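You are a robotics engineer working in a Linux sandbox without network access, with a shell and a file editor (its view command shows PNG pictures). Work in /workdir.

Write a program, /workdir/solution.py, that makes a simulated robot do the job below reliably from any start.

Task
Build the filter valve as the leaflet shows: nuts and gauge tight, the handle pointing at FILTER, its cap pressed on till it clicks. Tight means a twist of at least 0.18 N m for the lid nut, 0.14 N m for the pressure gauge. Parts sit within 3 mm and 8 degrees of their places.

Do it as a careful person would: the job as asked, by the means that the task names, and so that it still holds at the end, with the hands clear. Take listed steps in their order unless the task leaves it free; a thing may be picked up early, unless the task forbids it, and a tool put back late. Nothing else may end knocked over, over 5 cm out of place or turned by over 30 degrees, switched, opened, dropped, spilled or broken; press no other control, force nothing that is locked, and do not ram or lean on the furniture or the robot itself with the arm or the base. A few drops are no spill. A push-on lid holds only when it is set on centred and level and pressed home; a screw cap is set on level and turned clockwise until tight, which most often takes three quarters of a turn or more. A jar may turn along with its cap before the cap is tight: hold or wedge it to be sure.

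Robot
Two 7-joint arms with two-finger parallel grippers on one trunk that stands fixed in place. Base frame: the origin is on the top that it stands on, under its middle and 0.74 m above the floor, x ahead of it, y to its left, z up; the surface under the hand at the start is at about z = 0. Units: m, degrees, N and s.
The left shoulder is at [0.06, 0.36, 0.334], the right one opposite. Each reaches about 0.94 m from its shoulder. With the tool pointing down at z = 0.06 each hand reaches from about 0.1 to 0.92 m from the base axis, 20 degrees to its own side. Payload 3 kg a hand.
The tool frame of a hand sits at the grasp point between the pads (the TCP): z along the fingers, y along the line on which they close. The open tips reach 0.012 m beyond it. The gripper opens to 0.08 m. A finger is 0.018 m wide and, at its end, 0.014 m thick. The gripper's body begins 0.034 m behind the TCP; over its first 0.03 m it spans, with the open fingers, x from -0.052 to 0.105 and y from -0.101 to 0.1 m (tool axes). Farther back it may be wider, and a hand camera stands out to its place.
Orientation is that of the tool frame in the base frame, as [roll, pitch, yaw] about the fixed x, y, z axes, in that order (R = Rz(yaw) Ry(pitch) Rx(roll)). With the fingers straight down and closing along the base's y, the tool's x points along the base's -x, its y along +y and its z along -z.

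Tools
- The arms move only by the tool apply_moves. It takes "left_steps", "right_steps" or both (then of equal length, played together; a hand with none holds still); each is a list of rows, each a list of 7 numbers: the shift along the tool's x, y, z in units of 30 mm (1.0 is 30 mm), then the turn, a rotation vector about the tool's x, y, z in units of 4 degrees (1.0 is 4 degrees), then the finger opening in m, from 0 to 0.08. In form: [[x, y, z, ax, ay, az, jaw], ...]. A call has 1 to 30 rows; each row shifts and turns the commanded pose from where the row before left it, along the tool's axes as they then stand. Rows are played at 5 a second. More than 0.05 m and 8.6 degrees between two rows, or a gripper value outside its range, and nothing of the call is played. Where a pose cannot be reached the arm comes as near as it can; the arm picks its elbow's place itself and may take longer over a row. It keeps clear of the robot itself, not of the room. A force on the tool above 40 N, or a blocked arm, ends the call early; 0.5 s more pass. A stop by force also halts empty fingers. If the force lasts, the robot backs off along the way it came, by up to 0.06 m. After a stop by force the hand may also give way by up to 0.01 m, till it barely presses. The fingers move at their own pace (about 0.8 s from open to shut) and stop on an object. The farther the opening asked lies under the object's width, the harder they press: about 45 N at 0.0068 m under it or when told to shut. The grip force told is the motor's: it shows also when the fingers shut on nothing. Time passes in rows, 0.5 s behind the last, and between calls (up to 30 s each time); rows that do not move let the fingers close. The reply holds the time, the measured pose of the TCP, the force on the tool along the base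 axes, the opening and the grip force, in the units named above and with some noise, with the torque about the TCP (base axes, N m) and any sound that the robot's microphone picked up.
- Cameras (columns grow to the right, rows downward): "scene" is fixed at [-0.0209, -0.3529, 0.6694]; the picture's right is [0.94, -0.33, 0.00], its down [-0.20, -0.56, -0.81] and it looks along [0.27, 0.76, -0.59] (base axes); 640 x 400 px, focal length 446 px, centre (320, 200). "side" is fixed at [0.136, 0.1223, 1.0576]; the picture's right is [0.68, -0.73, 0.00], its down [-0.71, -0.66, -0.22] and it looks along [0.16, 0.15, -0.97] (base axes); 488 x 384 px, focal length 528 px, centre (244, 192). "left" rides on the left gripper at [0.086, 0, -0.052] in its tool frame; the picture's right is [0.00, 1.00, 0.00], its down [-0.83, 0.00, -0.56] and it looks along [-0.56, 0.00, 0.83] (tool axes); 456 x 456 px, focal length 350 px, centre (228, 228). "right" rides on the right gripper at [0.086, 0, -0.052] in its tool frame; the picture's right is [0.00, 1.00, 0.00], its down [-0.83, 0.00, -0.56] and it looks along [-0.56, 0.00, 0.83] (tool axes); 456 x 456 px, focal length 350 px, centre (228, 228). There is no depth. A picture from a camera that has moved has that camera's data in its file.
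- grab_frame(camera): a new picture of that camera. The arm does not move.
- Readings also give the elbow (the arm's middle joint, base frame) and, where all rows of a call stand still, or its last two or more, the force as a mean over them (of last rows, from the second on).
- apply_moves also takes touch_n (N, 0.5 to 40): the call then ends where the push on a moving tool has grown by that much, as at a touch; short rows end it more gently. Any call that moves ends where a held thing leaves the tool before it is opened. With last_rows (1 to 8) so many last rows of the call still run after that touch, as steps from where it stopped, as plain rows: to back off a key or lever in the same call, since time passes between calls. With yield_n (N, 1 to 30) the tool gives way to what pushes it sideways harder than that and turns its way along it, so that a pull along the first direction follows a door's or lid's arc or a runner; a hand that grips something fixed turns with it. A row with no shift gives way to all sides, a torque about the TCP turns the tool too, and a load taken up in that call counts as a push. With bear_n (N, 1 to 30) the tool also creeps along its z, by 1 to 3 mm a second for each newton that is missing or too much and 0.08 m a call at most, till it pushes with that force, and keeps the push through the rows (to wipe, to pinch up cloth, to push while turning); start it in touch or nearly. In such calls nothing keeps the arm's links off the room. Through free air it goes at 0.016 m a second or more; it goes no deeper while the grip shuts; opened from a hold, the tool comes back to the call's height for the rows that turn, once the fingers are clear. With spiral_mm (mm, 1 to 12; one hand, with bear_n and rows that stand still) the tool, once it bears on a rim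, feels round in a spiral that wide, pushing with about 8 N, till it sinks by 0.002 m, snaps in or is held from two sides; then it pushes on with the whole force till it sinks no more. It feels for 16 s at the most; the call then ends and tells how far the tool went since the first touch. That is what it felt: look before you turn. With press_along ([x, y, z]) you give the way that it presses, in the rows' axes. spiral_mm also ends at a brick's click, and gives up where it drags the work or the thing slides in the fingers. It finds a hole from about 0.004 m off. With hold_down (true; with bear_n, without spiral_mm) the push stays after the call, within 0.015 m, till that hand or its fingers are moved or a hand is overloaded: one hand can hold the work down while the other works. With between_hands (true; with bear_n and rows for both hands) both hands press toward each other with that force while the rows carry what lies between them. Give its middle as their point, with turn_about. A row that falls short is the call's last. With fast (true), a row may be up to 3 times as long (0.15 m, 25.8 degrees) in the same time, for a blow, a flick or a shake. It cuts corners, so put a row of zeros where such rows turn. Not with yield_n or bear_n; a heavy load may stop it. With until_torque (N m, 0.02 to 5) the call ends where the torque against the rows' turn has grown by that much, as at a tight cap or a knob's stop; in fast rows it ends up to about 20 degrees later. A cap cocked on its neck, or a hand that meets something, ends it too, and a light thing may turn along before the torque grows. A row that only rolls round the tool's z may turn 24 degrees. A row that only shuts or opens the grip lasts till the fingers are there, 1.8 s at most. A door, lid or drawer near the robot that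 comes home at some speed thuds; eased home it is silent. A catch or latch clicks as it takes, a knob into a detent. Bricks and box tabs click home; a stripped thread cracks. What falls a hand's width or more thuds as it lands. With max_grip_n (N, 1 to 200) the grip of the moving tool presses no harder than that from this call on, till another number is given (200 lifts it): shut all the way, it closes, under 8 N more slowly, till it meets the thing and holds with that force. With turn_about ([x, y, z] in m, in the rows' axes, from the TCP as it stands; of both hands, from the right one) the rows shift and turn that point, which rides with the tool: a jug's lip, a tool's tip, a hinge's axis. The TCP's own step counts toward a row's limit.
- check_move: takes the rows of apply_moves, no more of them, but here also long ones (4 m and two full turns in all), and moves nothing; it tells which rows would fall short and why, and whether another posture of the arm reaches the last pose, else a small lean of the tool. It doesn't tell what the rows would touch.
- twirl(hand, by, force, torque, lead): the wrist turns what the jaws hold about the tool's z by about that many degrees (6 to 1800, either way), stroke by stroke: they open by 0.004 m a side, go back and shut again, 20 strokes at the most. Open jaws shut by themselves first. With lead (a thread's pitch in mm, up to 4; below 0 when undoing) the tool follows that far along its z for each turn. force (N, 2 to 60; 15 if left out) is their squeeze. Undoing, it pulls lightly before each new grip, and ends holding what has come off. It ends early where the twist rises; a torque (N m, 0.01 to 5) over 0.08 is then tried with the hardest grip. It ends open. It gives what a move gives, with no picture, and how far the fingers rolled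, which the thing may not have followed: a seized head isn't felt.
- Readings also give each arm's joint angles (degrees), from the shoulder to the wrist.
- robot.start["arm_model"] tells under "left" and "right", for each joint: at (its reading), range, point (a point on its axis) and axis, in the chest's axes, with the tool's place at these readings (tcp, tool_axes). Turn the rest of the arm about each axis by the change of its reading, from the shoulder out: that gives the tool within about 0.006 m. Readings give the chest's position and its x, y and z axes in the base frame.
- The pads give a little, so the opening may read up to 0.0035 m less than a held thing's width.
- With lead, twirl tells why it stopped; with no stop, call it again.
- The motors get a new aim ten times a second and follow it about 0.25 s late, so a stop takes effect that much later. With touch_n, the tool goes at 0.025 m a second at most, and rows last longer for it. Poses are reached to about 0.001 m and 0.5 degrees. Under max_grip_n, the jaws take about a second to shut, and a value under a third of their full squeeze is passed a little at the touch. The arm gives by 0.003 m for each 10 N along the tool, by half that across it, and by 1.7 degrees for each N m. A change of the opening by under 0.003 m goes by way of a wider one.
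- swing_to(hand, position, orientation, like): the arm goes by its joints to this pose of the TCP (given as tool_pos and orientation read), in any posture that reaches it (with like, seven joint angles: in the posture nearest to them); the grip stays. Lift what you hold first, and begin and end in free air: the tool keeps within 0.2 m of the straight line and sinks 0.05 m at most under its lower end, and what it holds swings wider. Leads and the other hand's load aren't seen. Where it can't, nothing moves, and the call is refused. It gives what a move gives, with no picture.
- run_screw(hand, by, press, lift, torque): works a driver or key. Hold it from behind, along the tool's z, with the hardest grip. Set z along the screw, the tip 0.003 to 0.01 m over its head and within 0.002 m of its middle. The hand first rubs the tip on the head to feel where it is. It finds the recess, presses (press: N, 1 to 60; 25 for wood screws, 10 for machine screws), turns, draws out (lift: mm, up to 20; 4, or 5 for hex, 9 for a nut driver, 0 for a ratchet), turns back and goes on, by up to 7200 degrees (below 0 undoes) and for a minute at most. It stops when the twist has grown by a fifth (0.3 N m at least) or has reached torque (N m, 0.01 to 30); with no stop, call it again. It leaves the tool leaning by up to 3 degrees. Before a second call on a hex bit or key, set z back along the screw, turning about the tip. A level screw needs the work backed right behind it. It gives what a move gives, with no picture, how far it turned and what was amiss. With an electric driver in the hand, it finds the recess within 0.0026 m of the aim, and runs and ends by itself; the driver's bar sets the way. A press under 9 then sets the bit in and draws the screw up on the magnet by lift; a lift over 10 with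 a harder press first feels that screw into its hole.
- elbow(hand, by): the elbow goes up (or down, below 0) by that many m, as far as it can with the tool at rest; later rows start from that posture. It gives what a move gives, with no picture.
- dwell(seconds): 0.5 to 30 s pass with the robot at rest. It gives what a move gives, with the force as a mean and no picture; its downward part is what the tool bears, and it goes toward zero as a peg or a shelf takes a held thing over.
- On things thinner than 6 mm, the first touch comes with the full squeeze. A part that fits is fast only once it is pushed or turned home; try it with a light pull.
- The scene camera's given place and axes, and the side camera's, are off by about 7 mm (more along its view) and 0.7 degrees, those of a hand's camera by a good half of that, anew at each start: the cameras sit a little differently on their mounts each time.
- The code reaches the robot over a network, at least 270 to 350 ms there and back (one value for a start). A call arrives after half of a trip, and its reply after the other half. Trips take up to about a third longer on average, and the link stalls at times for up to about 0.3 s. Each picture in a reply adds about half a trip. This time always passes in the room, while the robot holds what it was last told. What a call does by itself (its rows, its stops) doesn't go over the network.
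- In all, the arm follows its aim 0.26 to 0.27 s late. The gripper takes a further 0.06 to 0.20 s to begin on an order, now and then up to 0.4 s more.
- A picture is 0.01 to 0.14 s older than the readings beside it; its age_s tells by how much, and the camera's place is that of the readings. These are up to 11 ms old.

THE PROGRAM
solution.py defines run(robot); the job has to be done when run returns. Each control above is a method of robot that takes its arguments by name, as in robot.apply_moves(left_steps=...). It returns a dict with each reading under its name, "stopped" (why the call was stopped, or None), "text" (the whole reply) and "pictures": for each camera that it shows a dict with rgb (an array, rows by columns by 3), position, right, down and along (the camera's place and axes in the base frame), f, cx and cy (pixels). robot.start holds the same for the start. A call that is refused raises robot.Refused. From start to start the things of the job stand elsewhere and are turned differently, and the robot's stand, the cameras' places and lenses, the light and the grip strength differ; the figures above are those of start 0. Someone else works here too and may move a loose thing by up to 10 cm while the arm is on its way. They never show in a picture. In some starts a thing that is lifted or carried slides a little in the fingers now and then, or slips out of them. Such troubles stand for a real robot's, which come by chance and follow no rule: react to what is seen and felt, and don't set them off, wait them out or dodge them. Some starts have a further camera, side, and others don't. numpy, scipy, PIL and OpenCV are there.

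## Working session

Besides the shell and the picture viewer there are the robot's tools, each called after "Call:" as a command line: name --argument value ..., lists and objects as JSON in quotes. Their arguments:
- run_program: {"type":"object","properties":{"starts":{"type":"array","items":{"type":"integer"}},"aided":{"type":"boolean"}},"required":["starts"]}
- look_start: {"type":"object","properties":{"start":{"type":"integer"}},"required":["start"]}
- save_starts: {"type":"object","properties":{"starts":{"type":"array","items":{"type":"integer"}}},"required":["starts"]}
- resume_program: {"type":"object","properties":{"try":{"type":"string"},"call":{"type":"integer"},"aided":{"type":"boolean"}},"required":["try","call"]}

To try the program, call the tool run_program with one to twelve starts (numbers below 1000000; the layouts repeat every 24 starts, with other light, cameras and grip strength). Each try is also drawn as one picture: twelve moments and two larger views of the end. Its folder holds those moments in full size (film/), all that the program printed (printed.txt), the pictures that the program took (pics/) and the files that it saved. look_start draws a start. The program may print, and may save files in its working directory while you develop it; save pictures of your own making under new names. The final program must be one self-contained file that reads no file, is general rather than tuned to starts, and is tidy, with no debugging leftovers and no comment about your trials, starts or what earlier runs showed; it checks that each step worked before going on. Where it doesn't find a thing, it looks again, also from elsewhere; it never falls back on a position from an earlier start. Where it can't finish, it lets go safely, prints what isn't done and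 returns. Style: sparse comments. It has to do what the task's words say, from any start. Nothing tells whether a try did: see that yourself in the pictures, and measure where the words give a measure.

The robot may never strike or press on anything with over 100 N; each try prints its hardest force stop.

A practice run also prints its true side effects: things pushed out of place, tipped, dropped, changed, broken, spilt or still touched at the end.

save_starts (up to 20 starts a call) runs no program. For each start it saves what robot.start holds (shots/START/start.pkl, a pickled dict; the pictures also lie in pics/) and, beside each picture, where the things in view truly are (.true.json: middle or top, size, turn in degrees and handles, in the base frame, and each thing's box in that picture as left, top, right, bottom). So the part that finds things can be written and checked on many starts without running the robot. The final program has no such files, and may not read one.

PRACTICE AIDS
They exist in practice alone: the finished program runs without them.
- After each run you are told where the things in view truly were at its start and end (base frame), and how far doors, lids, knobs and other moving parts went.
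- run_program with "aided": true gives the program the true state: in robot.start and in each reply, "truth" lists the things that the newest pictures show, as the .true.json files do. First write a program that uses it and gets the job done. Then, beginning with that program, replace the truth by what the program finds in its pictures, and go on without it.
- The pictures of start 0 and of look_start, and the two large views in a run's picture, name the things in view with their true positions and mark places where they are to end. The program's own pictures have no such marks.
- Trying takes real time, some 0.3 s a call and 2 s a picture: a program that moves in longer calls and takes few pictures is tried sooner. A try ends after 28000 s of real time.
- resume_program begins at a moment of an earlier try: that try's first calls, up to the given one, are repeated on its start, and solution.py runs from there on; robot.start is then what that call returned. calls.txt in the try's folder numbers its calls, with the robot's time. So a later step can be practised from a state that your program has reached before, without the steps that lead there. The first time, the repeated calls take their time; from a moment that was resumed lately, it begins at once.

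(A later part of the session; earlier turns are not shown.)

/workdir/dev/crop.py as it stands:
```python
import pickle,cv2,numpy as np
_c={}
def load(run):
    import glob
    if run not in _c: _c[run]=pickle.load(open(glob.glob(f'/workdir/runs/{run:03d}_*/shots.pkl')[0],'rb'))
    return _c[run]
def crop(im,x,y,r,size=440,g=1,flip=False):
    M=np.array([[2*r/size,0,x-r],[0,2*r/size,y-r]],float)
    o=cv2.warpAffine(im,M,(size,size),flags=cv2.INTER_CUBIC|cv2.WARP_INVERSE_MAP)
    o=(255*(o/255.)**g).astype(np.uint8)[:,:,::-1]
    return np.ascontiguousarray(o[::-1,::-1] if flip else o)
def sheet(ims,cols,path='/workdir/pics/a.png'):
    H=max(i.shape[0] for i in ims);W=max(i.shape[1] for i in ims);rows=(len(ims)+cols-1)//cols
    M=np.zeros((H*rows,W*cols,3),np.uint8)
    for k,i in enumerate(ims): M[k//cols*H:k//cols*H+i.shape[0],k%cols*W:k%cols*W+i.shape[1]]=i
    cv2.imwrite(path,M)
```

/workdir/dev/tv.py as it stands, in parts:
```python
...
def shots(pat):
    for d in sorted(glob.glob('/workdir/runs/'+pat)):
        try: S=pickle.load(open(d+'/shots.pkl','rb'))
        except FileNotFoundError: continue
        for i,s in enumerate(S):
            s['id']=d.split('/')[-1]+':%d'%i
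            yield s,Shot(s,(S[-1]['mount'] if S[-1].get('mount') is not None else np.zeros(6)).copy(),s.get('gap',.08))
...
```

View /workdir/start0/pics/000_scene.png

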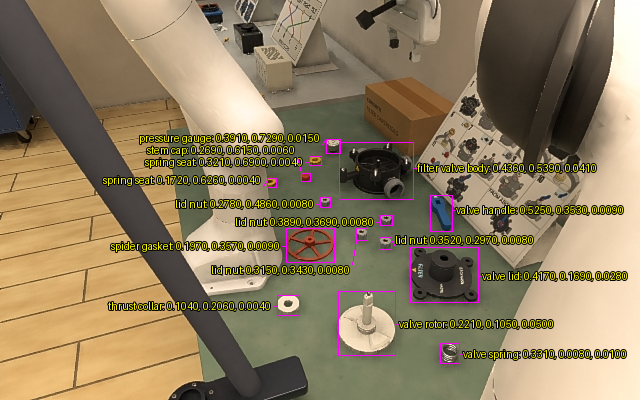

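Call:
run_program --starts '[4,21]' --aided true

```text
start 4: the program ran to its end; ended at 604 s after 349 calls; force stops 0; side effects: none; picture: runs/025_start4/film.png
truly, at the start (base frame, m): filter valve body middle [0.321, 0.62, 0.041], turned -90.0 degrees; spider gasket middle [0.222, 0.435, 0.009], turned -65.0 degrees; valve rotor middle [0.141, 0.167, 0.05], turned -64.0 degrees; spring seat middle [0.11, 0.635, 0.004], turned 134.0 degrees; spring seat middle [0.08, 0.506, 0.004], turned 60.0 degrees; valve spring middle [0.471, 0.532, 0.01], turned 173.0 degrees; valve lid middle [0.388, 0.238, 0.028], turned -11.0 degrees; thrust collar middle [0.253, 0.244, 0.004], turned 0.0 degrees; valve handle middle [0.446, 0.437, 0.009], turned 177.0 degrees; lid nut middle [0.328, 0.422, 0.008], turned -84.0 degrees; lid nut middle [0.325, 0.347, 0.008], turned -64.0 degrees; lid nut middle [0.326, 0.489, 0.008], turned 5.0 degrees; lid nut middle [0.381, 0.413, 0.008], turned -102.0 degrees; stem cap middle [0.163, 0.567, 0.006], turned -99.0 degrees; pressure gauge middle [0.403, 0.761, 0.015], turned 16.0 degrees; carton of backwash hose middle [0.605, 0.0, 0.04], turned -92.0 degrees
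truly, at the end (base frame, m): filter valve body middle [0.318, 0.62, 0.041], turned -95.0 degrees; spider gasket middle [0.328, 0.619, 0.053], turned 120.0 degrees; valve rotor middle [0.327, 0.619, 0.099], turned 86.0 degrees; spring seat middle [0.327, 0.619, 0.077], turned -77.0 degrees; spring seat middle [0.327, 0.619, 0.104], turned -120.0 degrees; valve spring middle [0.326, 0.619, 0.09], turned -179.0 degrees; valve lid middle [0.426, 0.495, 0.038], turned -153.0 degrees; thrust collar middle [0.253, 0.244, 0.004], turned 0.0 degrees; valve handle middle [0.446, 0.437, 0.009], turned 177.0 degrees; lid nut middle [0.328, 0.422, 0.008], turned -84.0 degrees; lid nut middle [0.325, 0.347, 0.008], turned -64.0 degrees; lid nut middle [0.314, 0.484, 0.008], turned 8.0 degrees; lid nut middle [0.381, 0.413, 0.008], turned -102.0 degrees; stem cap middle [0.163, 0.567, 0.006], turned -99.0 degrees; pressure gauge middle [0.403, 0.761, 0.015], turned 16.0 degrees

start 21: the program ran to its end; ended at 157 s after 94 calls; force stops 0; side effects: none; picture: runs/025_start21/film.png
truly, at the start (base frame, m): filter valve body middle [0.348, 0.678, 0.041], turned -89.0 degrees; spider gasket middle [0.269, 0.472, 0.009], turned -74.0 degrees; valve rotor middle [0.258, 0.324, 0.05], turned -97.0 degrees; spring seat middle [0.14, 0.631, 0.004], turned 96.0 degrees; spring seat middle [0.413, 0.87, 0.004], turned -56.0 degrees; valve spring middle [0.093, 0.577, 0.01], turned 67.0 degrees; valve lid middle [0.424, 0.265, 0.028], turned -5.0 degrees; thrust collar middle [0.528, 0.458, 0.004], turned 3.0 degrees; valve handle middle [0.524, 0.582, 0.009], turned -13.0 degrees; lid nut middle [0.369, 0.518, 0.008], turned -106.0 degrees; lid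 nut middle [0.419, 0.38, 0.008], turned 145.0 degrees; lid nut middle [0.46, 0.547, 0.008], turned -176.0 degrees; lid nut middle [0.465, 0.465, 0.008], turned -96.0 degrees; stem cap middle [0.241, 0.806, 0.006], turned -102.0 degrees; pressure gauge middle [0.52, 0.695, 0.015], turned -63.0 degrees; carton of backwash hose middle [0.655, 0.05, 0.04], turned -92.0 degrees
truly, at the end (base frame, m): filter valve body middle [0.346, 0.678, 0.041], turned -89.0 degrees; spider gasket middle [0.355, 0.677, 0.053], turned 127.0 degrees; valve rotor middle [0.258, 0.324, 0.05], turned -97.0 degrees; spring seat middle [0.14, 0.631, 0.004], turned 96.0 degrees; spring seat middle [0.413, 0.87, 0.004], turned -56.0 degrees; valve spring middle [0.093, 0.577, 0.01], turned 67.0 degrees; valve lid middle [0.424, 0.265, 0.028], turned -5.0 degrees; thrust collar middle [0.528, 0.458, 0.004], turned 3.0 degrees; valve handle middle [0.524, 0.582, 0.009], turned -13.0 degrees; lid nut middle [0.369, 0.518, 0.008], turned -106.0 degrees; lid nut middle [0.419, 0.38, 0.008], turned 145.0 degrees; lid nut middle [0.46, 0.547, 0.008], turned -176.0 degrees; lid nut middle [0.465, 0.465, 0.008], turned -96.0 degrees; stem cap middle [0.241, 0.806, 0.006], turned -102.0 degrees; pressure gauge middle [0.52, 0.695, 0.015], turned -63.0 degrees
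```

```bash
cd /workdir; cat runs/025_start4/log.txt | cut -c1-220; echo; cat runs/025_start21/log.txt | cut -c1-220
```

```text
#0/-1 ===== 0 finding the parts 0
#46/11 calibrated [0.945 -0.0136 6.1 -0.215 -0.0312 -0.214] [0.33 0.62 0] -90.0 0.809
#46/11 ===== 1 placing the body 73.1
#46/11 TRUE body [330.5 620.0] -90.0 |
#46/11 ===== 2 gasket 73.1
#53/12 located gasket [0.223 0.435 0] 7.4 0.896 moved [0.735 0.583] 0.198 tilt 10.0
#56/12 gripped 21.2 [27.8] [-0.1 0.1 0]
#57/13 hold gasket [1.9 -1.38e-15 19.8] seen [0.32 0.309 -0.503] [0 0 0] 0.681
#69/13 put down 0.1
#75/14 located gasket [0.2 0.788 0] -140.8 0.901 moved [0.385 0.406] -0.678 tilt 0
#78/14 gripped 20.9 [27.8] [-0.1 0.4 -0.2]
#79/15 hold gasket [0.915 -0.0201 18.6] seen [0.215 0.255 -0.214] [0 -0.2 0] 0.688
#86/16 slid gasket [0.00393 0.0672 0.0535] [-0 0.1 0] 0.616 0.688
#86/16 body [-0.0999 0.172] 0.0786 0.689
#87/16   down 78.0 78.0 [-0.1 0.2] [0.3 0.5 0.5] False
#88/16   down 70.0 69.8 [-0 0.3] [0.7 -0.3 -0.8] False
#89/16   down 63.0 63.1 [-0.4 -0.2] [-0.2 0.2 0.2] False
#90/16   down 46.5 45.5 [-0 0.2] [0.5 0.5 0.2] False
#91/16   down 41.0 44.1 [0.3 -0] [-0.5 0.4 0.1] True
#95/17 body [0.0702 -0.067] 0.0252 0.666
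#95/17 seen gasket at 44.4 for 44.0 0.0333 0.588
#95/17 TRUE body [329.5 620.0] -90.0 | gasket [0 1.0] z44-61 y-144 t0;
#95/17 ===== 3 rotor 166.7
#103/18 located rotor [0.141 0.167 0] 115.5 0.626 moved [-0.0369 0.324] -0.0399 tilt 20.0
#106/18 gripped 9.8 [28.6] [-0.4 -0.3 2.9]
#107/19 hold rotor [28.6 0.279 83.3] seen [1.1 0.187 0.0832] [0 -0 0] 0.597
#121/19 put down 0.702
#127/20 located rotor [0.243 0.0588 0] 39.9 0.587 moved [0.24 -0.604] -0.289 tilt 0
#130/20 gripped 9.8 [27.8] [0.1 -0.1 0.4]
#131/21 hold rotor [0.212 0.148 87.1] seen [0.279 0.134 0.205] [0 -0.2 0] 0.559
#142/22 slid rotor [0.149 -0.142 3.7] [0 0.2 -0.2] 0.477 0.559
#142/22 body [-0.15 -0.0093] -0.0329 0.823
#143/22   down 78.0 77.9 [-0.1 0.1] [0.9 0.8 -0.9] False
#144/22   down 70.0 69.9 [0 -0.3] [1.4 -0.2 -0.4] False
#145/22   down 63.0 62.6 [-0.3 -0.6] [-0.5 0.2 -0.6] False
#146/22   down 51.5 55.4 [0.2 0.4] [-0.1 0.1 0.7] True
#147/22   bore {'bear_n': 8, 'yield_n': 2} 0 55.4 55.4 [-0.247 -0.0031] [-0 0.2 0.1] [-1.8 -1.4 5.6]
#148/22    >> the left tool went since the first touch [-0.0028, -0.0014, -0.0005]
#148/22   bore {'bear_n': 8, 'spiral_mm': 3} 0 55.4 54.8 [-1.5 -1.7] [-0 -0.7 -1.3] [3.5 -1.3 6.6]
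#148/22 TROUBLE stack rotor the rotor did not go into its place
#154/23 slid rotor [-0.494 0.00285 5.3] [-0 -1.1 1.6] 0.516 0.559
#154/23 body [-2.1 -1.1] -5.3 0.855
#155/23   down 78.0 78.8 [0.6 0.8] [0 -0.1 -0.5] False
#156/23   down 70.0 70.9 [0 0.2] [0.1 0.1 -1.4] False
#157/23   down 63.0 64.4 [-0.5 0.6] [-0.6 -0.9 -1.3] False
#158/23   down 51.5 59.0 [-0.2 0.7] [0.8 -0.2 -1.4] True
#159/23   bore {'bear_n': 8, 'yield_n': 2} 0 59.0 49.9 [0.379 1.0] [0.5 -0.3 0.1] [-2.1 -1.5 5.3]
#163/24 body [-0.2 -1.9] 0.0037 0.716
#163/24 seen rotor at 49.1 for 49.0 1.3 0.564
#163/24 TRUE body [327.5 619.2] -95.0 | gasket [0 1.0] z44-61 y-144 t0; rotor [0 1.0] z49-150 y-179 t0;
#163/24 ===== 4 lower seat 301.5
#171/25 located seat [0.109 0.635 0] 0 0.85 moved [-0.663 0.626] 0 tilt 0
#174/25 gripped 33.2 [27.9] [-0.2 -0.2 -0.3]
#175/26 hold seat [0.268 -0.00785 13.5] seen [1.4 0.25 -1.1] [0 -0.2 -0] 0.873
#187/27 slid seat [-0.635 -0.00362 0.524] [0 -0.3 0] 0.743 0.873
#187/27 body [0.145 -0.101] 0.0124 0.707
#188/27   down 156.5 156.4 [-0 -0.2] [0.2 0.6 0.4] False
#189/27   down 148.5 148.6 [-0.1 -0.2] [0.2 -0.1 0.4] False
#190/27   down 141.5 141.4 [0.1 -0.9] [-0.4 0.1 0.2] False
#191/27   down 108.0 107.8 [-0 0.1] [0.8 0.1 0.6] False
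#195/28 body [-0.162 0.0869] -0.0169 0.678
#195/28 seen seat at 71.6 for 73.0 0 0.686
#195/28 TRUE body [327.5 619.2] -95.0 | gasket [0 1.0] z44-61 y-145 t0; rotor [0 -0] z49-150 y-179 t0; seat [0 -0] z73-81 y18 t0;
#195/28 ===== 5 spring 355.1
#200/29 located spring [0.473 0.532 0] 177.2 0.654 moved [0.592 1.6] 27.3 tilt 0
#203/29 gripped 29.2 [28.2] [0 -0.7 -0.6]
#204/30 hold spring [-0.199 -1.19e-15 15.2] seen [-0.274 -0.0332 -0.762] [0 -0.1 0] 0.587
#212/31 slid spring [-0.75 0.0395 -0.766] [0.9 -0.4 -105.0] 0.676 0.587
#212/31 body [-0.0718 0.239] 0.0211 0.652
#213/31   down 156.5 157.1 [0.6 -0.1] [1.5 -0.7 0.3] False
#214/31   down 148.5 148.6 [-0.2 0.2] [1.3 -0.2 -0.6] False
#215/31   down 141.5 142.0 [-0.5 -0.2] [0.2 -0.8 0] False
#216/31   down 108.0 107.8 [0.4 0.3] [-0.2 0.4 -0.1] False
#220/32 body [0.267 -0.43] -0.0169 0.7
#220/32 seen spring at 78.5 for 81.0 180.0 0.354
#220/32 TRUE body [327.5 619.2] -95.0 | gasket [0 1.0] z44-61 y-145 t0; rotor [0 -0] z49-150 y-179 t0; seat [0 -0] z73-81 y18 t0; spring [0 -1.0] z81-100 y-84 t0;
#220/32 ===== 6 upper seat 394.8
#227/33 located seat [0.0793 0.505 0] 0 0.973 moved [-0.434 0.315] 0 tilt 20.0
#230/33 gripped 32.5 [27.4] [-1.1 0.2 0.5]
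#231/34 hold seat [2.5 -0.00738 15.4] seen [0.406 0.354 -0.781] [-0 -0.9 -0] 0.838
#240/34 put down 0.2
#249/35 located seat [0.206 0.798 0] -159.8 0.891 moved [0.195 -0.84] 0 tilt 0
#252/35 gripped 33.9 [27.7] [-0.4 -0.5 0.1]
#253/36 hold seat [0.0702 -0.00785 13.4] seen [1.2 0.241 -0.857] [0 -0.3 -0] 0.887
#260/37 slid seat [-0.567 -0.0288 0.399] [0 -0.3 -0] 0.736 0.887
#260/37 body [0.0382 0.333] -0.00085 0.735
#261/37   down 156.5 156.2 [0.2 -0.4] [0.2 0.5 0.7] False
#262/37   down 148.5 148.2 [0.1 -1.1] [0.1 0.9 0.5] False
#263/37   down 141.5 142.0 [-0.1 -0.5] [0.1 -0.1 -0.6] False
#264/37   down 108.0 107.6 [0.1 -0.5] [0.4 -0.4 -1.2] False
#268/38 body [-0.0767 -0.127] -0.0163 0.715
#268/38 seen seat at 99.5 for 100.0 0 0.62
#268/38 TRUE body [327.5 619.2] -95.0 | gasket [0 1.0] z44-61 y-145 t0; rotor [0 -0] z49-150 y-179 t0; seat [0 -0] z73-81 y18 t0; seat [0 -0] z100-108 y-25 t0; spring [0 -1.0] z81-100 y-84 t0;
#268/38 ===== 7 lid 479.8
#273/39 located lid [0.387 0.234 0] -10.8 0.787 moved [-0.0068 0.0904] -0.0227 tilt 0
#276/39 gripped 49.4 [27.7] [0 -0.1 0.7]
#277/40 hold lid [0.789 -5.99e-15 54.8] seen [0.303 0.275 -0.581] [-0 -0.1 -0] 0.636
#282/40 TROUBLE stack lid the arm was stopped on its way
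#288/41 looked for lid []
#291/42 looked for lid []
#294/43 looked for lid []
#297/44 looked for lid []
#300/45 looked for lid []
#303/46 looked for lid []
#307/47 looked for lid []
#310/48 looked for lid []
#313/49 looked for lid []
#316/50 looked for lid []
#319/51 looked for lid []
#322/52 looked for lid []
#325/53 looked for lid []
#328/54 looked for lid []
#331/55 looked for lid []
#334/56 looked for lid []
#337/57 looked for lid []
#340/58 looked for lid []
#343/59 looked for lid []
#346/60 looked for lid []
#349/61 looked for lid []
#349/61 GAVE UP the lid was not found
#349/61 real time 717.5

#0/-1 ===== 0 finding the parts 0
#46/10 calibrated [-0.773 7.2 -3.4 0.988 -0.98 1.7] [0.356 0.676 0] -90.5 0.569
#49/11 ===== 1 placing the body 80.9
#49/11 TRUE body [357.5 678.2] -89.0 |
#49/11 ===== 2 gasket 80.9
#55/12 located gasket [0.271 0.471 0] 67.9 0.683 moved [4.8 -7.7] -0.0962 tilt 0
#58/12 gripped 21.8 [24.2] [0.3 -0.2 0.4]
#59/13 hold gasket [-0.406 -0.0401 18.1] seen [0.398 0.501 0.717] [-0 0.3 0] 0.224
#72/14 slid gasket [0.991 0.699 -0.593] [-0 0.1 -0.9] 0.271 0.224
#72/14 body [-1.4 1.6] -0.592 0.599
#73/14   down 78.0 78.5 [0.5 -1.5] [0.6 0.3 -0.7] False
#74/14   down 70.0 69.8 [-0.4 1.0] [0.3 -0.7 -0.2] False
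#75/14   down 63.0 63.7 [0.8 -0.2] [0.5 -0.7 3.5] False
#76/14   down 46.5 48.0 [0.1 -0] [1.0 -0.9 4.7] False
#77/14   down 41.0 48.0 [-0.3 -0.2] [2.6 0 0.2] True
#78/14   bore {'bear_n': 8, 'yield_n': 2} 0 48.0 47.9 [0.0324 0.0139] [0 -0.1 0] [0.6 1.6 7.0]
#79/14   bore {'bear_n': 3} 3.0 47.9 46.3 [-0.342 -1.0] [0.1 0.1 2.8] [0.2 0 0.1]
#80/14   down 41.0 44.4 [-0.1 0.2] [0.5 0.4 -0.3] True
#84/15 body [-2.0 1.2] 0.362 0.385
#84/15 TROUBLE stack gasket the body is not where it was
#91/16 looked for the body [0.357 0.677 0] -90.3 0.885
#94/17 looked for gasket []
Traceback (most recent call last):
  File "/workdir/dev/devjob.py", line 60, in run_steps
    J.attempt(step,*names)
    ~~~~~~~~~^^^^^^^^^^^^^
  File "/workdir/dev/sol.py", line 1628, in attempt
    return step(*names)
  File "/workdir/dev/sol.py", line 1487, in stack
    self.take(kind)
    ~~~~~~~~~^^^^^^
  File "/workdir/dev/sol.py", line 1135, in take
    *nearer, last = sorted(self.loose(kind), key=lambda part: np.linalg.norm(part.p - self.body.p))
    ^^^^^^^^^^^^^
ValueError: not enough values to unpack (expected at least 1, got 0)

#94/17 real time 201.7
```

```bash
cd /workdir; sed -n '276,290p' runs/025_start4/spy.txt | cut -c1-620; sed -n '130,148p' runs/025_start4/spy.txt | cut -c1-420; cat dev/tv.py; cat shm.py
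```

```text
276 apply_moves 2.1s {'left_steps': 2, 'max_grip_n': 200} {'stopped': None, 'clock': 493.5, 'left_tool_pos': [0.3869, 0.2331, 0.0548], 'left_orientation': [-179.9, 0.1, 60.1], 'left_ft_force': [0.0, -0.1, 0.7], 'left_mean force': [-0.13, 0.07, 0.61], 'left_moment': [0.0, 0.02, -0.02], 'left_finger_gap': 0.0494, 'left_gripper_force': 27.7, 'left_joint angles': [18.4, 9.3, 2.2, 163.4, -2.3, 7.4, -97.1]}
277 grab_frame 1.1s {'camera': 'left'} {'stopped': None}
278 apply_moves 4.6s {'left_steps': 10} {'stopped': None, 'clock': 496.8, 'left_tool_pos': [0.3867, 0.2332, 0.1147], 'left_orientation': [-179.9, 0.1, 60.1], 'left_ft_force': [-0.1, 0.4, -1.8], 'left_moment': [0.01, 0.01, 0.0], 'left_finger_gap': 0.0494, 'left_gripper_force': 27.7, 'left_joint angles': [17.6, -4.8, 3.9, 165.1, 1.1, 19.7, -99.5]}
279 swing_to 4.7s {'hand': 'left'} {'stopped': None, 'clock': 500.4, 'left_tool_pos': [0.4097, 0.3108, 0.1253], 'left_orientation': [-179.9, 0.2, 129.0], 'left_ft_force': [0.5, 0.1, -1.0], 'left_moment': [0.01, 0.0, 0.0], 'left_finger_gap': 0.0494, 'left_gripper_force': 27.8, 'left_joint angles': [-0.6, -6.8, 9.4, 164.8, 3.4, 21.9, -45.5]}
280 swing_to 1.9s {'hand': 'left'} {'stopped': None, 'clock': 502.8, 'left_tool_pos': [0.4146, 0.3839, 0.1323], 'left_orientation': [179.8, -0.1, -164.1], 'left_ft_force': [0.3, 0.1, -1.8], 'left_moment': [0.0, 0.02, 0.01], 'left_finger_gap': 0.0494, 'left_gripper_force': 27.9, 'left_joint angles': [-18.1, -8.1, 15.6, 164.2, 4.9, 23.9, 8.8]}
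281 swing_to 2.0s {'hand': 'left'} {'stopped': None, 'clock': 505.2, 'left_tool_pos': [0.4173, 0.4604, 0.1501], 'left_orientation': [179.3, -0.6, -89.7], 'left_ft_force': [-0.2, 0.1, -0.7], 'left_moment': [0.0, -0.04, 0.01], 'left_finger_gap': 0.0494, 'left_gripper_force': 27.9, 'left_joint angles': [-39.0, -9.6, 25.1, 160.7, 9.1, 29.2, 68.0]}
282 swing_to 1.5s {'hand': 'left'} {'stopped': 'stopped (left hand): the held thing left the tool; the commanded pose is now the measured one', 'clock': 507.4, 'left_tool_pos': [0.4106, 0.5465, 0.1976], 'left_orientation': [177.8, 0.0, -43.9], 'left_ft_force': [1.0, -0.6, -0.3], 'left_moment': [0.01, 0.03, -0.01], 'left_finger_gap': 0.0003, 'left_gripper_force': 22.2, 'left_joint angles': [-57.7, -13.6, 30.8, 153.7, 11.7, 40.7, 99.2], 'stopped (left hand)': 'the held thing left the tool; the commanded pose is now the measured one'}
283 apply_moves 0.7s {'left_steps': 3} {'stopped': None, 'clock': 508.8, 'left_tool_pos': [0.4106, 0.5464, 0.1975], 'left_orientation': [177.8, 0.0, -44.0], 'left_ft_force': [0.1, 0.5, 0.4], 'left_mean force': [0.31, -0.19, 0.08], 'left_moment': [-0.01, 0.02, -0.03], 'left_finger_gap': 0.0003, 'left_gripper_force': 21.4, 'left_joint angles': [-57.7, -13.6, 30.8, 153.8, 11.7, 40.7, 99.2]}
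284 apply_moves 1.2s {'left_steps': 2, 'max_grip_n': 200} {'stopped': None, 'clock': 510.2, 'left_tool_pos': [0.4106, 0.5464, 0.1975], 'left_orientation': [177.8, 0.0, -44.0], 'left_ft_force': [1.6, 0.5, -0.2], 'left_mean force': [-0.21, -0.05, -0.18], 'left_moment': [-0.01, 0.0, -0.03], 'left_finger_gap': 0.0119, 'left_gripper_force': 0.1, 'left_joint angles': [-57.7, -13.6, 30.8, 153.8, 11.7, 40.7, 99.2]}
285 apply_moves 0.8s {'left_steps': 2, 'max_grip_n': 200} {'stopped': None, 'clock': 512.1, 'left_tool_pos': [0.4106, 0.5464, 0.1975], 'left_orientation': [177.8, 0.0, -44.0], 'left_ft_force': [0.1, -0.7, 0.2], 'left_mean force': [-0.02, -0.07, -0.12], 'left_moment': [-0.04, -0.02, -0.02], 'left_finger_gap': 0.0797, 'left_gripper_force': 0.1, 'left_joint angles': [-57.7, -13.6, 30.8, 153.8, 11.7, 40.7, 99.2]}
286 swing_to 1.0s {'hand': 'left'} {'stopped': None, 'clock': 514.1, 'left_tool_pos': [0.3787, 0.5726, 0.3376], 'left_orientation': [180.0, -33.8, -39.9], 'left_ft_force': [-0.5, -0.2, 0.0], 'left_moment': [0.0, -0.04, -0.02], 'left_finger_gap': 0.0797, 'left_gripper_force': 0.0, 'left_joint angles': [-48.2, -30.4, 0.8, 151.1, 38.8, 63.7, 73.5]}
287 apply_moves 0.4s {'left_steps': 1} {'stopped': None, 'clock': 515.1, 'left_tool_pos': [0.3791, 0.5727, 0.3379], 'left_orientation': [180.0, -33.8, -39.8], 'left_ft_force': [0.5, 0.5, -0.5], 'left_mean force': [-0.24, -0.12, 0.01], 'left_moment': [0.02, 0.0, -0.02], 'left_finger_gap': 0.0797, 'left_gripper_force': 0.1, 'left_joint angles': [-48.2, -30.4, 0.8, 151.0, 38.8, 63.7, 73.6]}
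288 grab_frame 0.8s {'camera': 'left'} {'stopped': None}
289 swing_to 1.1s {'hand': 'left'} {'stopped': None, 'clock': 518.0, 'left_tool_pos': [0.3945, 0.2733, 0.3387], 'left_orientation': [-179.7, -33.6, -100.2], 'left_ft_force': [-0.6, -1.0, 0.4], 'left_moment': [0.03, 0.02, 0.03], 'left_finger_gap': 0.0797, 'left_gripper_force': 0.0, 'left_joint angles': [-19.7, -34.8, 15.7, 151.2, 41.8, 78.4, 57.7]}
290 apply_moves 0.5s {'left_steps': 1} {'stopped': None, 'clock': 519.0, 'left_tool_pos': [0.3945, 0.2741, 0.3383], 'left_orientation': [-179.8, -34.0, -100.2], 'left_ft_force': [-0.1, -0.4, -0.1], 'left_mean force': [-0.05, -0.71, -0.19], 'left_moment': [-0.02, 0.01, 0.01], 'left_finger_gap': 0.0797, 'left_gripper_force': 0.1, 'left_joint angles': [-19.8, -34.5, 15.4, 151.1, 41.9, 78.6, 57.4]}
130 apply_moves 1.8s {'left_steps': 2, 'max_grip_n': 200} {'stopped': None, 'clock': 231.4, 'left_tool_pos': [0.2422, 0.0587, 0.0872], 'left_orientation': [-179.9, -0.1, -50.0], 'left_ft_force': [0.1, -0.1, 0.4], 'left_mean force': [-0.15, -0.14, 0.49], 'left_moment': [0.02, 0.02, 0.0], 'left_finger_gap': 0.0098, 'left_gripper_force': 27.8, 'left_joint angles': [57.1, 1.7, 1.6, 164.5, -0.7, 13.8, -170.6]}
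131 grab_frame 1.4s {'camera': 'left'} {'stopped': None}
132 apply_moves 5.7s {'left_steps': 7} {'stopped': None, 'clock': 234.2, 'left_tool_pos': [0.2426, 0.059, 0.1225], 'left_orientation': [-179.9, -0.1, -50.0], 'left_ft_force': [-0.2, -0.7, -0.8], 'left_moment': [0.0, -0.02, -0.02], 'left_finger_gap': 0.0098, 'left_gripper_force': 27.9, 'left_joint angles': [57.1, -6.3, 1.8, 165.0, 0.2, 21.2, -171.3]}
133 swing_to 6.0s {'hand': 'left'} {'stopped': None, 'clock': 237.3, 'left_tool_pos': [0.3306, 0.1158, 0.163], 'left_orientation': [-179.7, 0.1, -13.8], 'left_ft_force': [-0.4, -1.3, -1.1], 'left_moment': [-0.02, -0.02, -0.02], 'left_finger_gap': 0.0098, 'left_gripper_force': 28.2, 'left_joint angles': [41.3, -12.4, 0.9, 162.1, 0.0, 30.5, -151.7]}
134 swing_to 4.0s {'hand': 'left'} {'stopped': None, 'clock': 239.0, 'left_tool_pos': [0.3965, 0.2141, 0.1869], 'left_orientation': [179.9, -0.3, 28.3], 'left_ft_force': [-0.2, -0.1, -0.7], 'left_moment': [0.02, 0.01, 0.02], 'left_finger_gap': 0.01, 'left_gripper_force': 27.8, 'left_joint angles': [24.1, -16.4, -0.7, 161.3, -0.6, 34.9, -127.7]}
135 swing_to 3.4s {'hand': 'left'} {'stopped': None, 'clock': 240.7, 'left_tool_pos': [0.4133, 0.3365, 0.1745], 'left_orientation': [-179.6, 0.1, 73.2], 'left_ft_force': [-0.5, 0.8, -1.0], 'left_moment': [0.01, -0.01, -0.01], 'left_finger_gap': 0.0096, 'left_gripper_force': 28.0, 'left_joint angles': [4.3, -16.3, -0.5, 163.5, -0.2, 33.2, -102.9]}
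136 swing_to 2.9s {'hand': 'left'} {'stopped': None, 'clock': 242.5, 'left_tool_pos': [0.403, 0.4578, 0.1769], 'left_orientation': [-179.3, -0.4, 126.2], 'left_ft_force': [-0.5, 0.4, -1.9], 'left_moment': [0.01, -0.01, 0.02], 'left_finger_gap': 0.0096, 'left_gripper_force': 28.3, 'left_joint angles': [-15.6, -16.2, -0.3, 162.8, -0.5, 34.2, -69.3]}
137 swing_to 2.2s {'hand': 'left'} {'stopped': None, 'clock': 244.1, 'left_tool_pos': [0.3935, 0.5407, 0.2105], 'left_orientation': [179.7, 0.1, 150.9], 'left_ft_force': [1.0, -0.5, -0.7], 'left_moment': [0.0, -0.01, 0.03], 'left_finger_gap': 0.0096, 'left_gripper_force': 27.6, 'left_joint angles': [-29.5, -17.9, 1.2, 158.2, 0.5, 39.4, -57.9]}
138 swing_to 3.9s {'hand': 'left'} {'stopped': None, 'clock': 245.3, 'left_tool_pos': [0.36, 0.6008, 0.2099], 'left_orientation': [179.1, 1.0, 170.6], 'left_ft_force': [0.6, 0.8, -1.4], 'left_moment': [0.0, 0.01, -0.01], 'left_finger_gap': 0.0096, 'left_gripper_force': 28.3, 'left_joint angles': [-36.7, -17.2, -2.2, 158.0, -0.8, 37.9, -47.6]}
139 swing_to 2.3s {'hand': 'left'} {'stopped': None, 'clock': 246.5, 'left_tool_pos': [0.3299, 0.6205, 0.1906], 'left_orientation': [-179.9, -0.2, -180.0], 'left_ft_force': [-0.8, 0.0, -1.0], 'left_moment': [0.02, -0.02, 0.01], 'left_finger_gap': 0.0096, 'left_gripper_force': 28.1, 'left_joint angles': [-40.4, -15.4, -3.8, 159.4, -1.9, 36.1, -42.5]}
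140 check_move 0.8s {'left_steps': 1} {'stopped': None, 'every row is in reach': ''}
141 apply_moves 1.9s {'left_steps': 1} {'stopped': None, 'clock': 247.9, 'left_tool_pos': [0.3301, 0.6204, 0.1911], 'left_orientation': [-179.8, -0.1, -179.9], 'left_ft_force': [0.5, -1.1, -1.3], 'left_mean force': [0.22, -0.13, -1.5], 'left_moment': [0.02, 0.02, 0.02], 'left_finger_gap': 0.0096, 'left_gripper_force': 27.9, 'left_joint angles': [-40.3, -15.5, -3.9, 159.5, -1.7, 36.2, -42.6]}
142 grab_frame 1.7s {'camera': 'left'} {'stopped': None}
143 apply_moves 4.9s {'left_steps': 8, 'touch_n': 8} {'stopped': None, 'clock': 251.1, 'left_tool_pos': [0.3298, 0.6203, 0.1687], 'left_orientation': [-179.8, -0.1, -179.9], 'left_ft_force': [0.9, 0.8, -0.9], 'left_moment': [-0.01, 0.0, 0.0], 'left_finger_gap': 0.0096, 'left_gripper_force': 27.9, 'left_joint angles': [-40.1, -11.7, -4.2, 160.2, -1.5, 31.7, -42.8]}
144 apply_moves 3.6s {'left_steps': 5, 'touch_n': 8} {'stopped': None, 'clock': 253.0, 'left_tool_pos': [0.3299, 0.6199, 0.1607], 'left_orientation': [-179.8, -0.1, -179.9], 'left_ft_force': [1.4, -0.2, -0.4], 'left_moment': [-0.03, -0.02, -0.01], 'left_finger_gap': 0.0096, 'left_gripper_force': 28.0, 'left_joint angles': [-40.0, -10.4, -4.3, 160.4, -1.4, 30.1, -42.9]}
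145 apply_moves 4.8s {'left_steps': 8, 'touch_n': 8} {'stopped': None, 'clock': 255.4, 'left_tool_pos': [0.3296, 0.6196, 0.1534], 'left_orientation': [-180.0, 0.0, -179.9], 'left_ft_force': [-0.5, 0.2, -0.6], 'left_moment': [0.15, 0.01, 0.01], 'left_finger_gap': 0.0095, 'left_gripper_force': 27.9, 'left_joint angles': [-39.9, -9.1, -4.3, 160.7, -1.4, 28.4, -42.8]}
146 apply_moves 3.0s {'left_steps': 4, 'touch_n': 8} {'stopped': "stopped in row 4 (left hand): the force on the tool changed by as much as was asked; the commanded pose now lies on the row's line, as far along as the tool got", 'clock': 257.1, 'left_tool_pos': [0.3301, 0.6206, 0.1462], 'left_orientation': [-179.9, 0.0, -179.9], 'left_ft_force': [-0.1, 0.1, 0.7], 'left_moment': [0.02, -0.01, -0.01], 'left_finger_gap'
147 apply_moves 2.9s {'left_steps': 4, 'bear_n': 8, 'yield_n': 2} {'stopped': None, 'clock': 258.8, 'left_tool_pos': [0.3302, 0.6206, 0.1462], 'left_orientation': [-179.9, -0.1, -179.9], 'left_ft_force': [-1.8, -1.4, 5.6], 'left_mean force': [-1.7, -1.44, 6.25], 'left_moment': [0.01, 0.01, -0.05], 'left_finger_gap': 0.0095, 'left_gripper_force': 28.1, 'left_joint angles': [-39.7, -7.6, -4.5, 160.6, -1.2, 27.1, -43.1]
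148 apply_moves 26.0s {'left_steps': 2, 'bear_n': 8, 'spiral_mm': 3} {'stopped': None, 'clock': 275.9, 'left_tool_pos': [0.3273, 0.6189, 0.1456], 'left_orientation': [-179.9, 0.8, 178.7], 'left_ft_force': [3.5, -1.3, 6.6], 'left_mean force': [0.02, -0.38, 6.73], 'left_moment': [-0.04, -0.04, -0.04], 'left_finger_gap': 0.0095, 'left_gripper_force': 27.9, 'left_joint angles': [-38.3, -8.2, -6.3, 161.6, -0.6, 26.1, -45.
import sys,glob,pickle,numpy as np
from sol import *
from crop import sheet
KIND={'filter valve body':'body','spider gasket':'gasket','valve rotor':'rotor','spring seat':'seat','valve spring':'spring','valve lid':'lid','thrust collar':'collar','valve handle':'handle','lid nut':'nut','stem cap':'cap','pressure gauge':'gauge'}
OFF={'body':9.5,'lid':-3.5,'handle':-27.75}
np.set_printoptions(precision=2,suppress=True,linewidth=200)
def shots(pat):
    for d in sorted(glob.glob('/workdir/runs/'+pat)):
        try: S=pickle.load(open(d+'/shots.pkl','rb'))
        except FileNotFoundError: continue
        for i,s in enumerate(S):
            s['id']=d.split('/')[-1]+':%d'%i
            yield s,Shot(s,(S[-1]['mount'] if S[-1].get('mount') is not None else np.zeros(6)).copy(),s.get('gap',.08))
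def truth(s,kind):
    out=[]
    for t in s['truth'] or []:
        if KIND.get(t['name'])==kind:
            p=Part(kind,t['centre'],t['yaw']); p.p=p.at(0,OFF.get(kind,0),1000*t['foot_top_z'][0]); p.t=t; out.append(p)
    return out
def ortho(sh,part,z,half=55,n=440,norm=True):
    t=np.linspace(-half,half,n); g=np.stack(np.meshgrid(t,-t,[z]),-1)[:,:,0]
    im=sh.sample(sh.project(part.p+g@part.R.T/1000),sh.rgb.astype(np.float32))
    if norm:
        lo,hi=np.percentile(im[n//5:-n//5,n//5:-n//5],[3,99.5]); im=(im-lo)/(hi-lo)*255
    return np.ascontiguousarray(im.clip(0,255).astype(np.uint8)[:,:,::-1])
def overlay(sh,part,size=440,others=(),pad=1.25,r=None):
    _,px,_=visible_edges(sh,part,others)
    c=(px.min(0)+px.max(0))/2; r=r or (px.max(0)-px.min(0)).max()/2*pad
    M=np.array([[2*r/size,0,c[0]-r],[0,2*r/size,c[1]-r]])
    o=np.ascontiguousarray(cv2.warpAffine((255*(sh.rgb/255.)**.8).astype(np.uint8),M,(size,size),flags=cv2.INTER_CUBIC|cv2.WARP_INVERSE_MAP)[:,:,::-1])
    for x,y in (px-c+r)*size/2/r: cv2.circle(o,(int(x*16),int(y*16)),14,(255,0,255),-1,cv2.LINE_AA,4)
    return o
import sys, cv2, numpy as np, pickle
# shm.py rundir out cols scale idx...
S=pickle.load(open(sys.argv[1]+'/shots.pkl','rb'))
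out,cols,sc=sys.argv[2],int(sys.argv[3]),float(sys.argv[4])
idx=[int(a) for a in sys.argv[5:]] or range(len(S))
ims=[]
for k in idx:
    im=np.ascontiguousarray(S[k]['rgb'][:,:,::-1])
    im=(255*(im/255.)**0.7).astype(np.uint8)
    im=cv2.resize(im,None,fx=sc,fy=sc,interpolation=cv2.INTER_CUBIC if sc>1 else cv2.INTER_AREA)
    cv2.putText(im,f"{k} {S[k]['tag']}",(4,14),0,.45,(0,255,255),1)
    ims.append(im)
H=max(i.shape[0] for i in ims);W=max(i.shape[1] for i in ims)
rows=(len(ims)+cols-1)//cols
M=np.zeros((H*rows,W*cols,3),np.uint8)
for k,i in enumerate(ims): M[k//cols*H:k//cols*H+i.shape[0],k%cols*W:k%cols*W+i.shape[1]]=i
cv2.imwrite(out,M)
```

View /workdir/runs/025_start4/film.png

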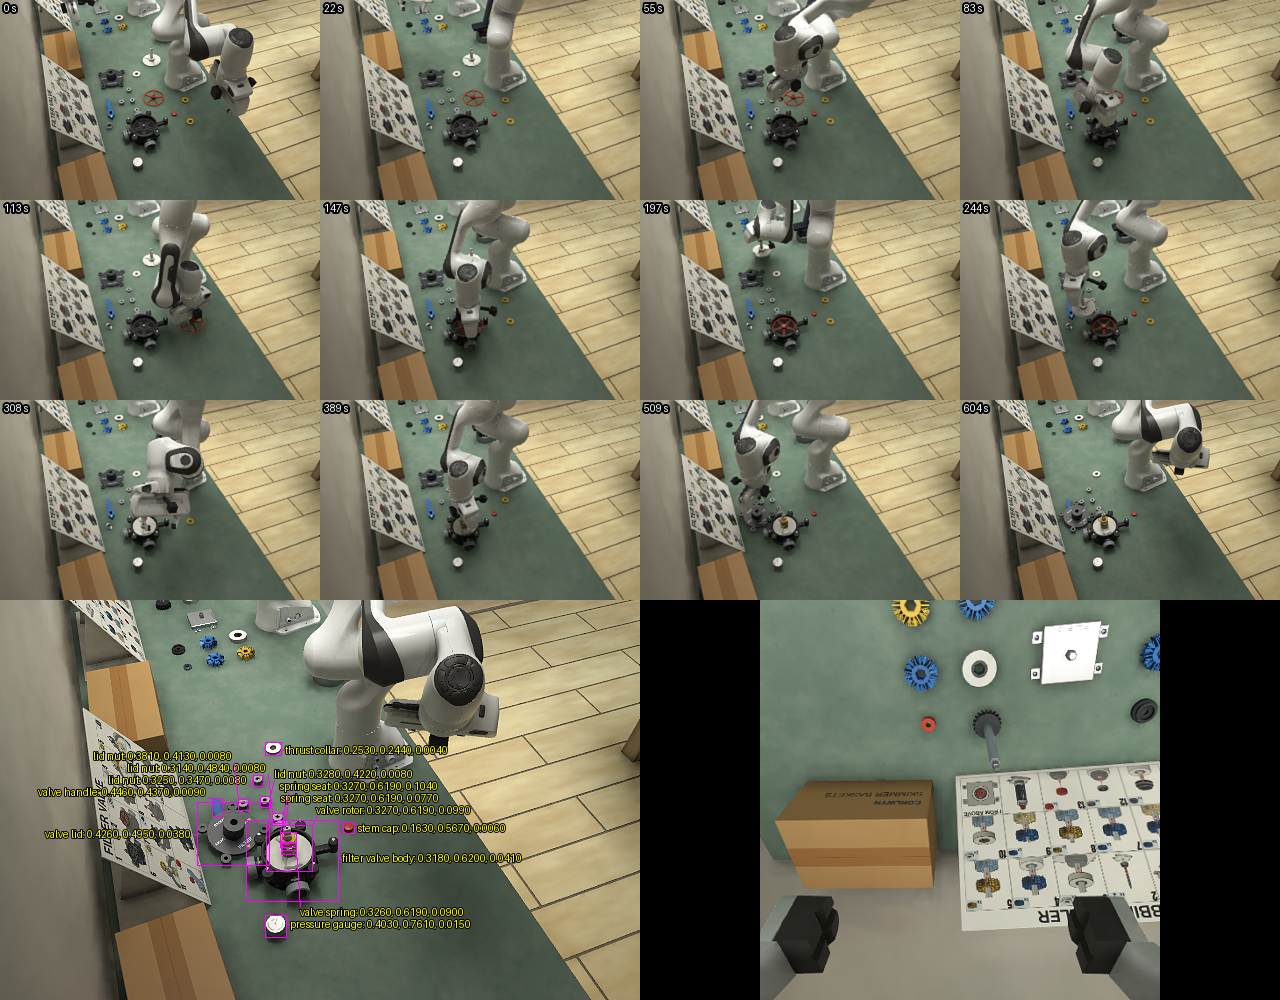

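```bash
cd /workdir/dev; cat > t30.py <<'E'
from tv import *
import time
for d in sorted(glob.glob('/workdir/runs/02[25]*')):
    S=pickle.load(open(d+'/shots.pkl','rb'))
    print(d,[s['tag'] for s in S[:13]])
    log=[l for l in open(d+'/log.txt') if 'calibrated' in l]; print(log)
E
python t30.py; cd ..; python shm.py runs/025_start21 pics/a.png 3 0.9 5 6 7 8 9 10
```

```text
/workdir/runs/022_start14 ['6 view', '9 view', '12 view', '15 view', '18 view', '21 view', '25 view', '30 view', '34 view', '37 view', '43 view', '48 view', '51 view']
['#48/11 calibrated [0.351 1.5 2.8 0.0595 0.0735 0.233] [0.38 0.62 0] -90.0 0.764\n']
/workdir/runs/022_start2 ['8 view', '11 view', '14 view', '17 view', '20 view', '23 view', '27 view', '30 view', '34 view', '39 view', '44 view', '49 view', '54 pick']
['#49/11 calibrated [-1.6 -0.901 -0.0223 -0.589 -0.233 -0.225] [0.366 0.276 0] -87.1 0.813\n']
/workdir/runs/022_start5 ['7 view', '10 view', '13 view', '16 view', '19 view', '22 view', '26 view', '31 view', '34 view', '38 view', '42 view', '46 view', '53 pick']
['#46/11 calibrated [2.9 -0.295 -1.2 -0.227 0.0163 -0.333] [0.377 0.596 0] -88.9 0.763\n']
/workdir/runs/022_start8 ['7 view', '10 view', '13 view', '16 view', '19 view', '22 view', '26 view', '30 view', '34 view', '38 view', '43 view', '48 view', '51 view']
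['#48/11 calibrated [-2.4 -1.3 -5.2 0.158 0.0403 0.0271] [0.375 0.585 0] -88.5 0.786\n']
/workdir/runs/025_start21 ['7 view', '10 view', '13 view', '16 view', '19 view', '22 view', '26 view', '32 view', '37 view', '40 view', '46 view', '49 view', '55 pick']
['#46/10 calibrated [-0.773 7.2 -3.4 0.988 -0.98 1.7] [0.356 0.676 0] -90.5 0.569\n']
/workdir/runs/025_start4 ['7 view', '10 view', '13 view', '16 view', '19 view', '22 view', '26 view', '30 view', '33 view', '37 view', '41 view', '46 view', '53 pick']
['#46/11 calibrated [0.945 -0.0136 6.1 -0.215 -0.0312 -0.214] [0.33 0.62 0] -90.0 0.809\n']
```

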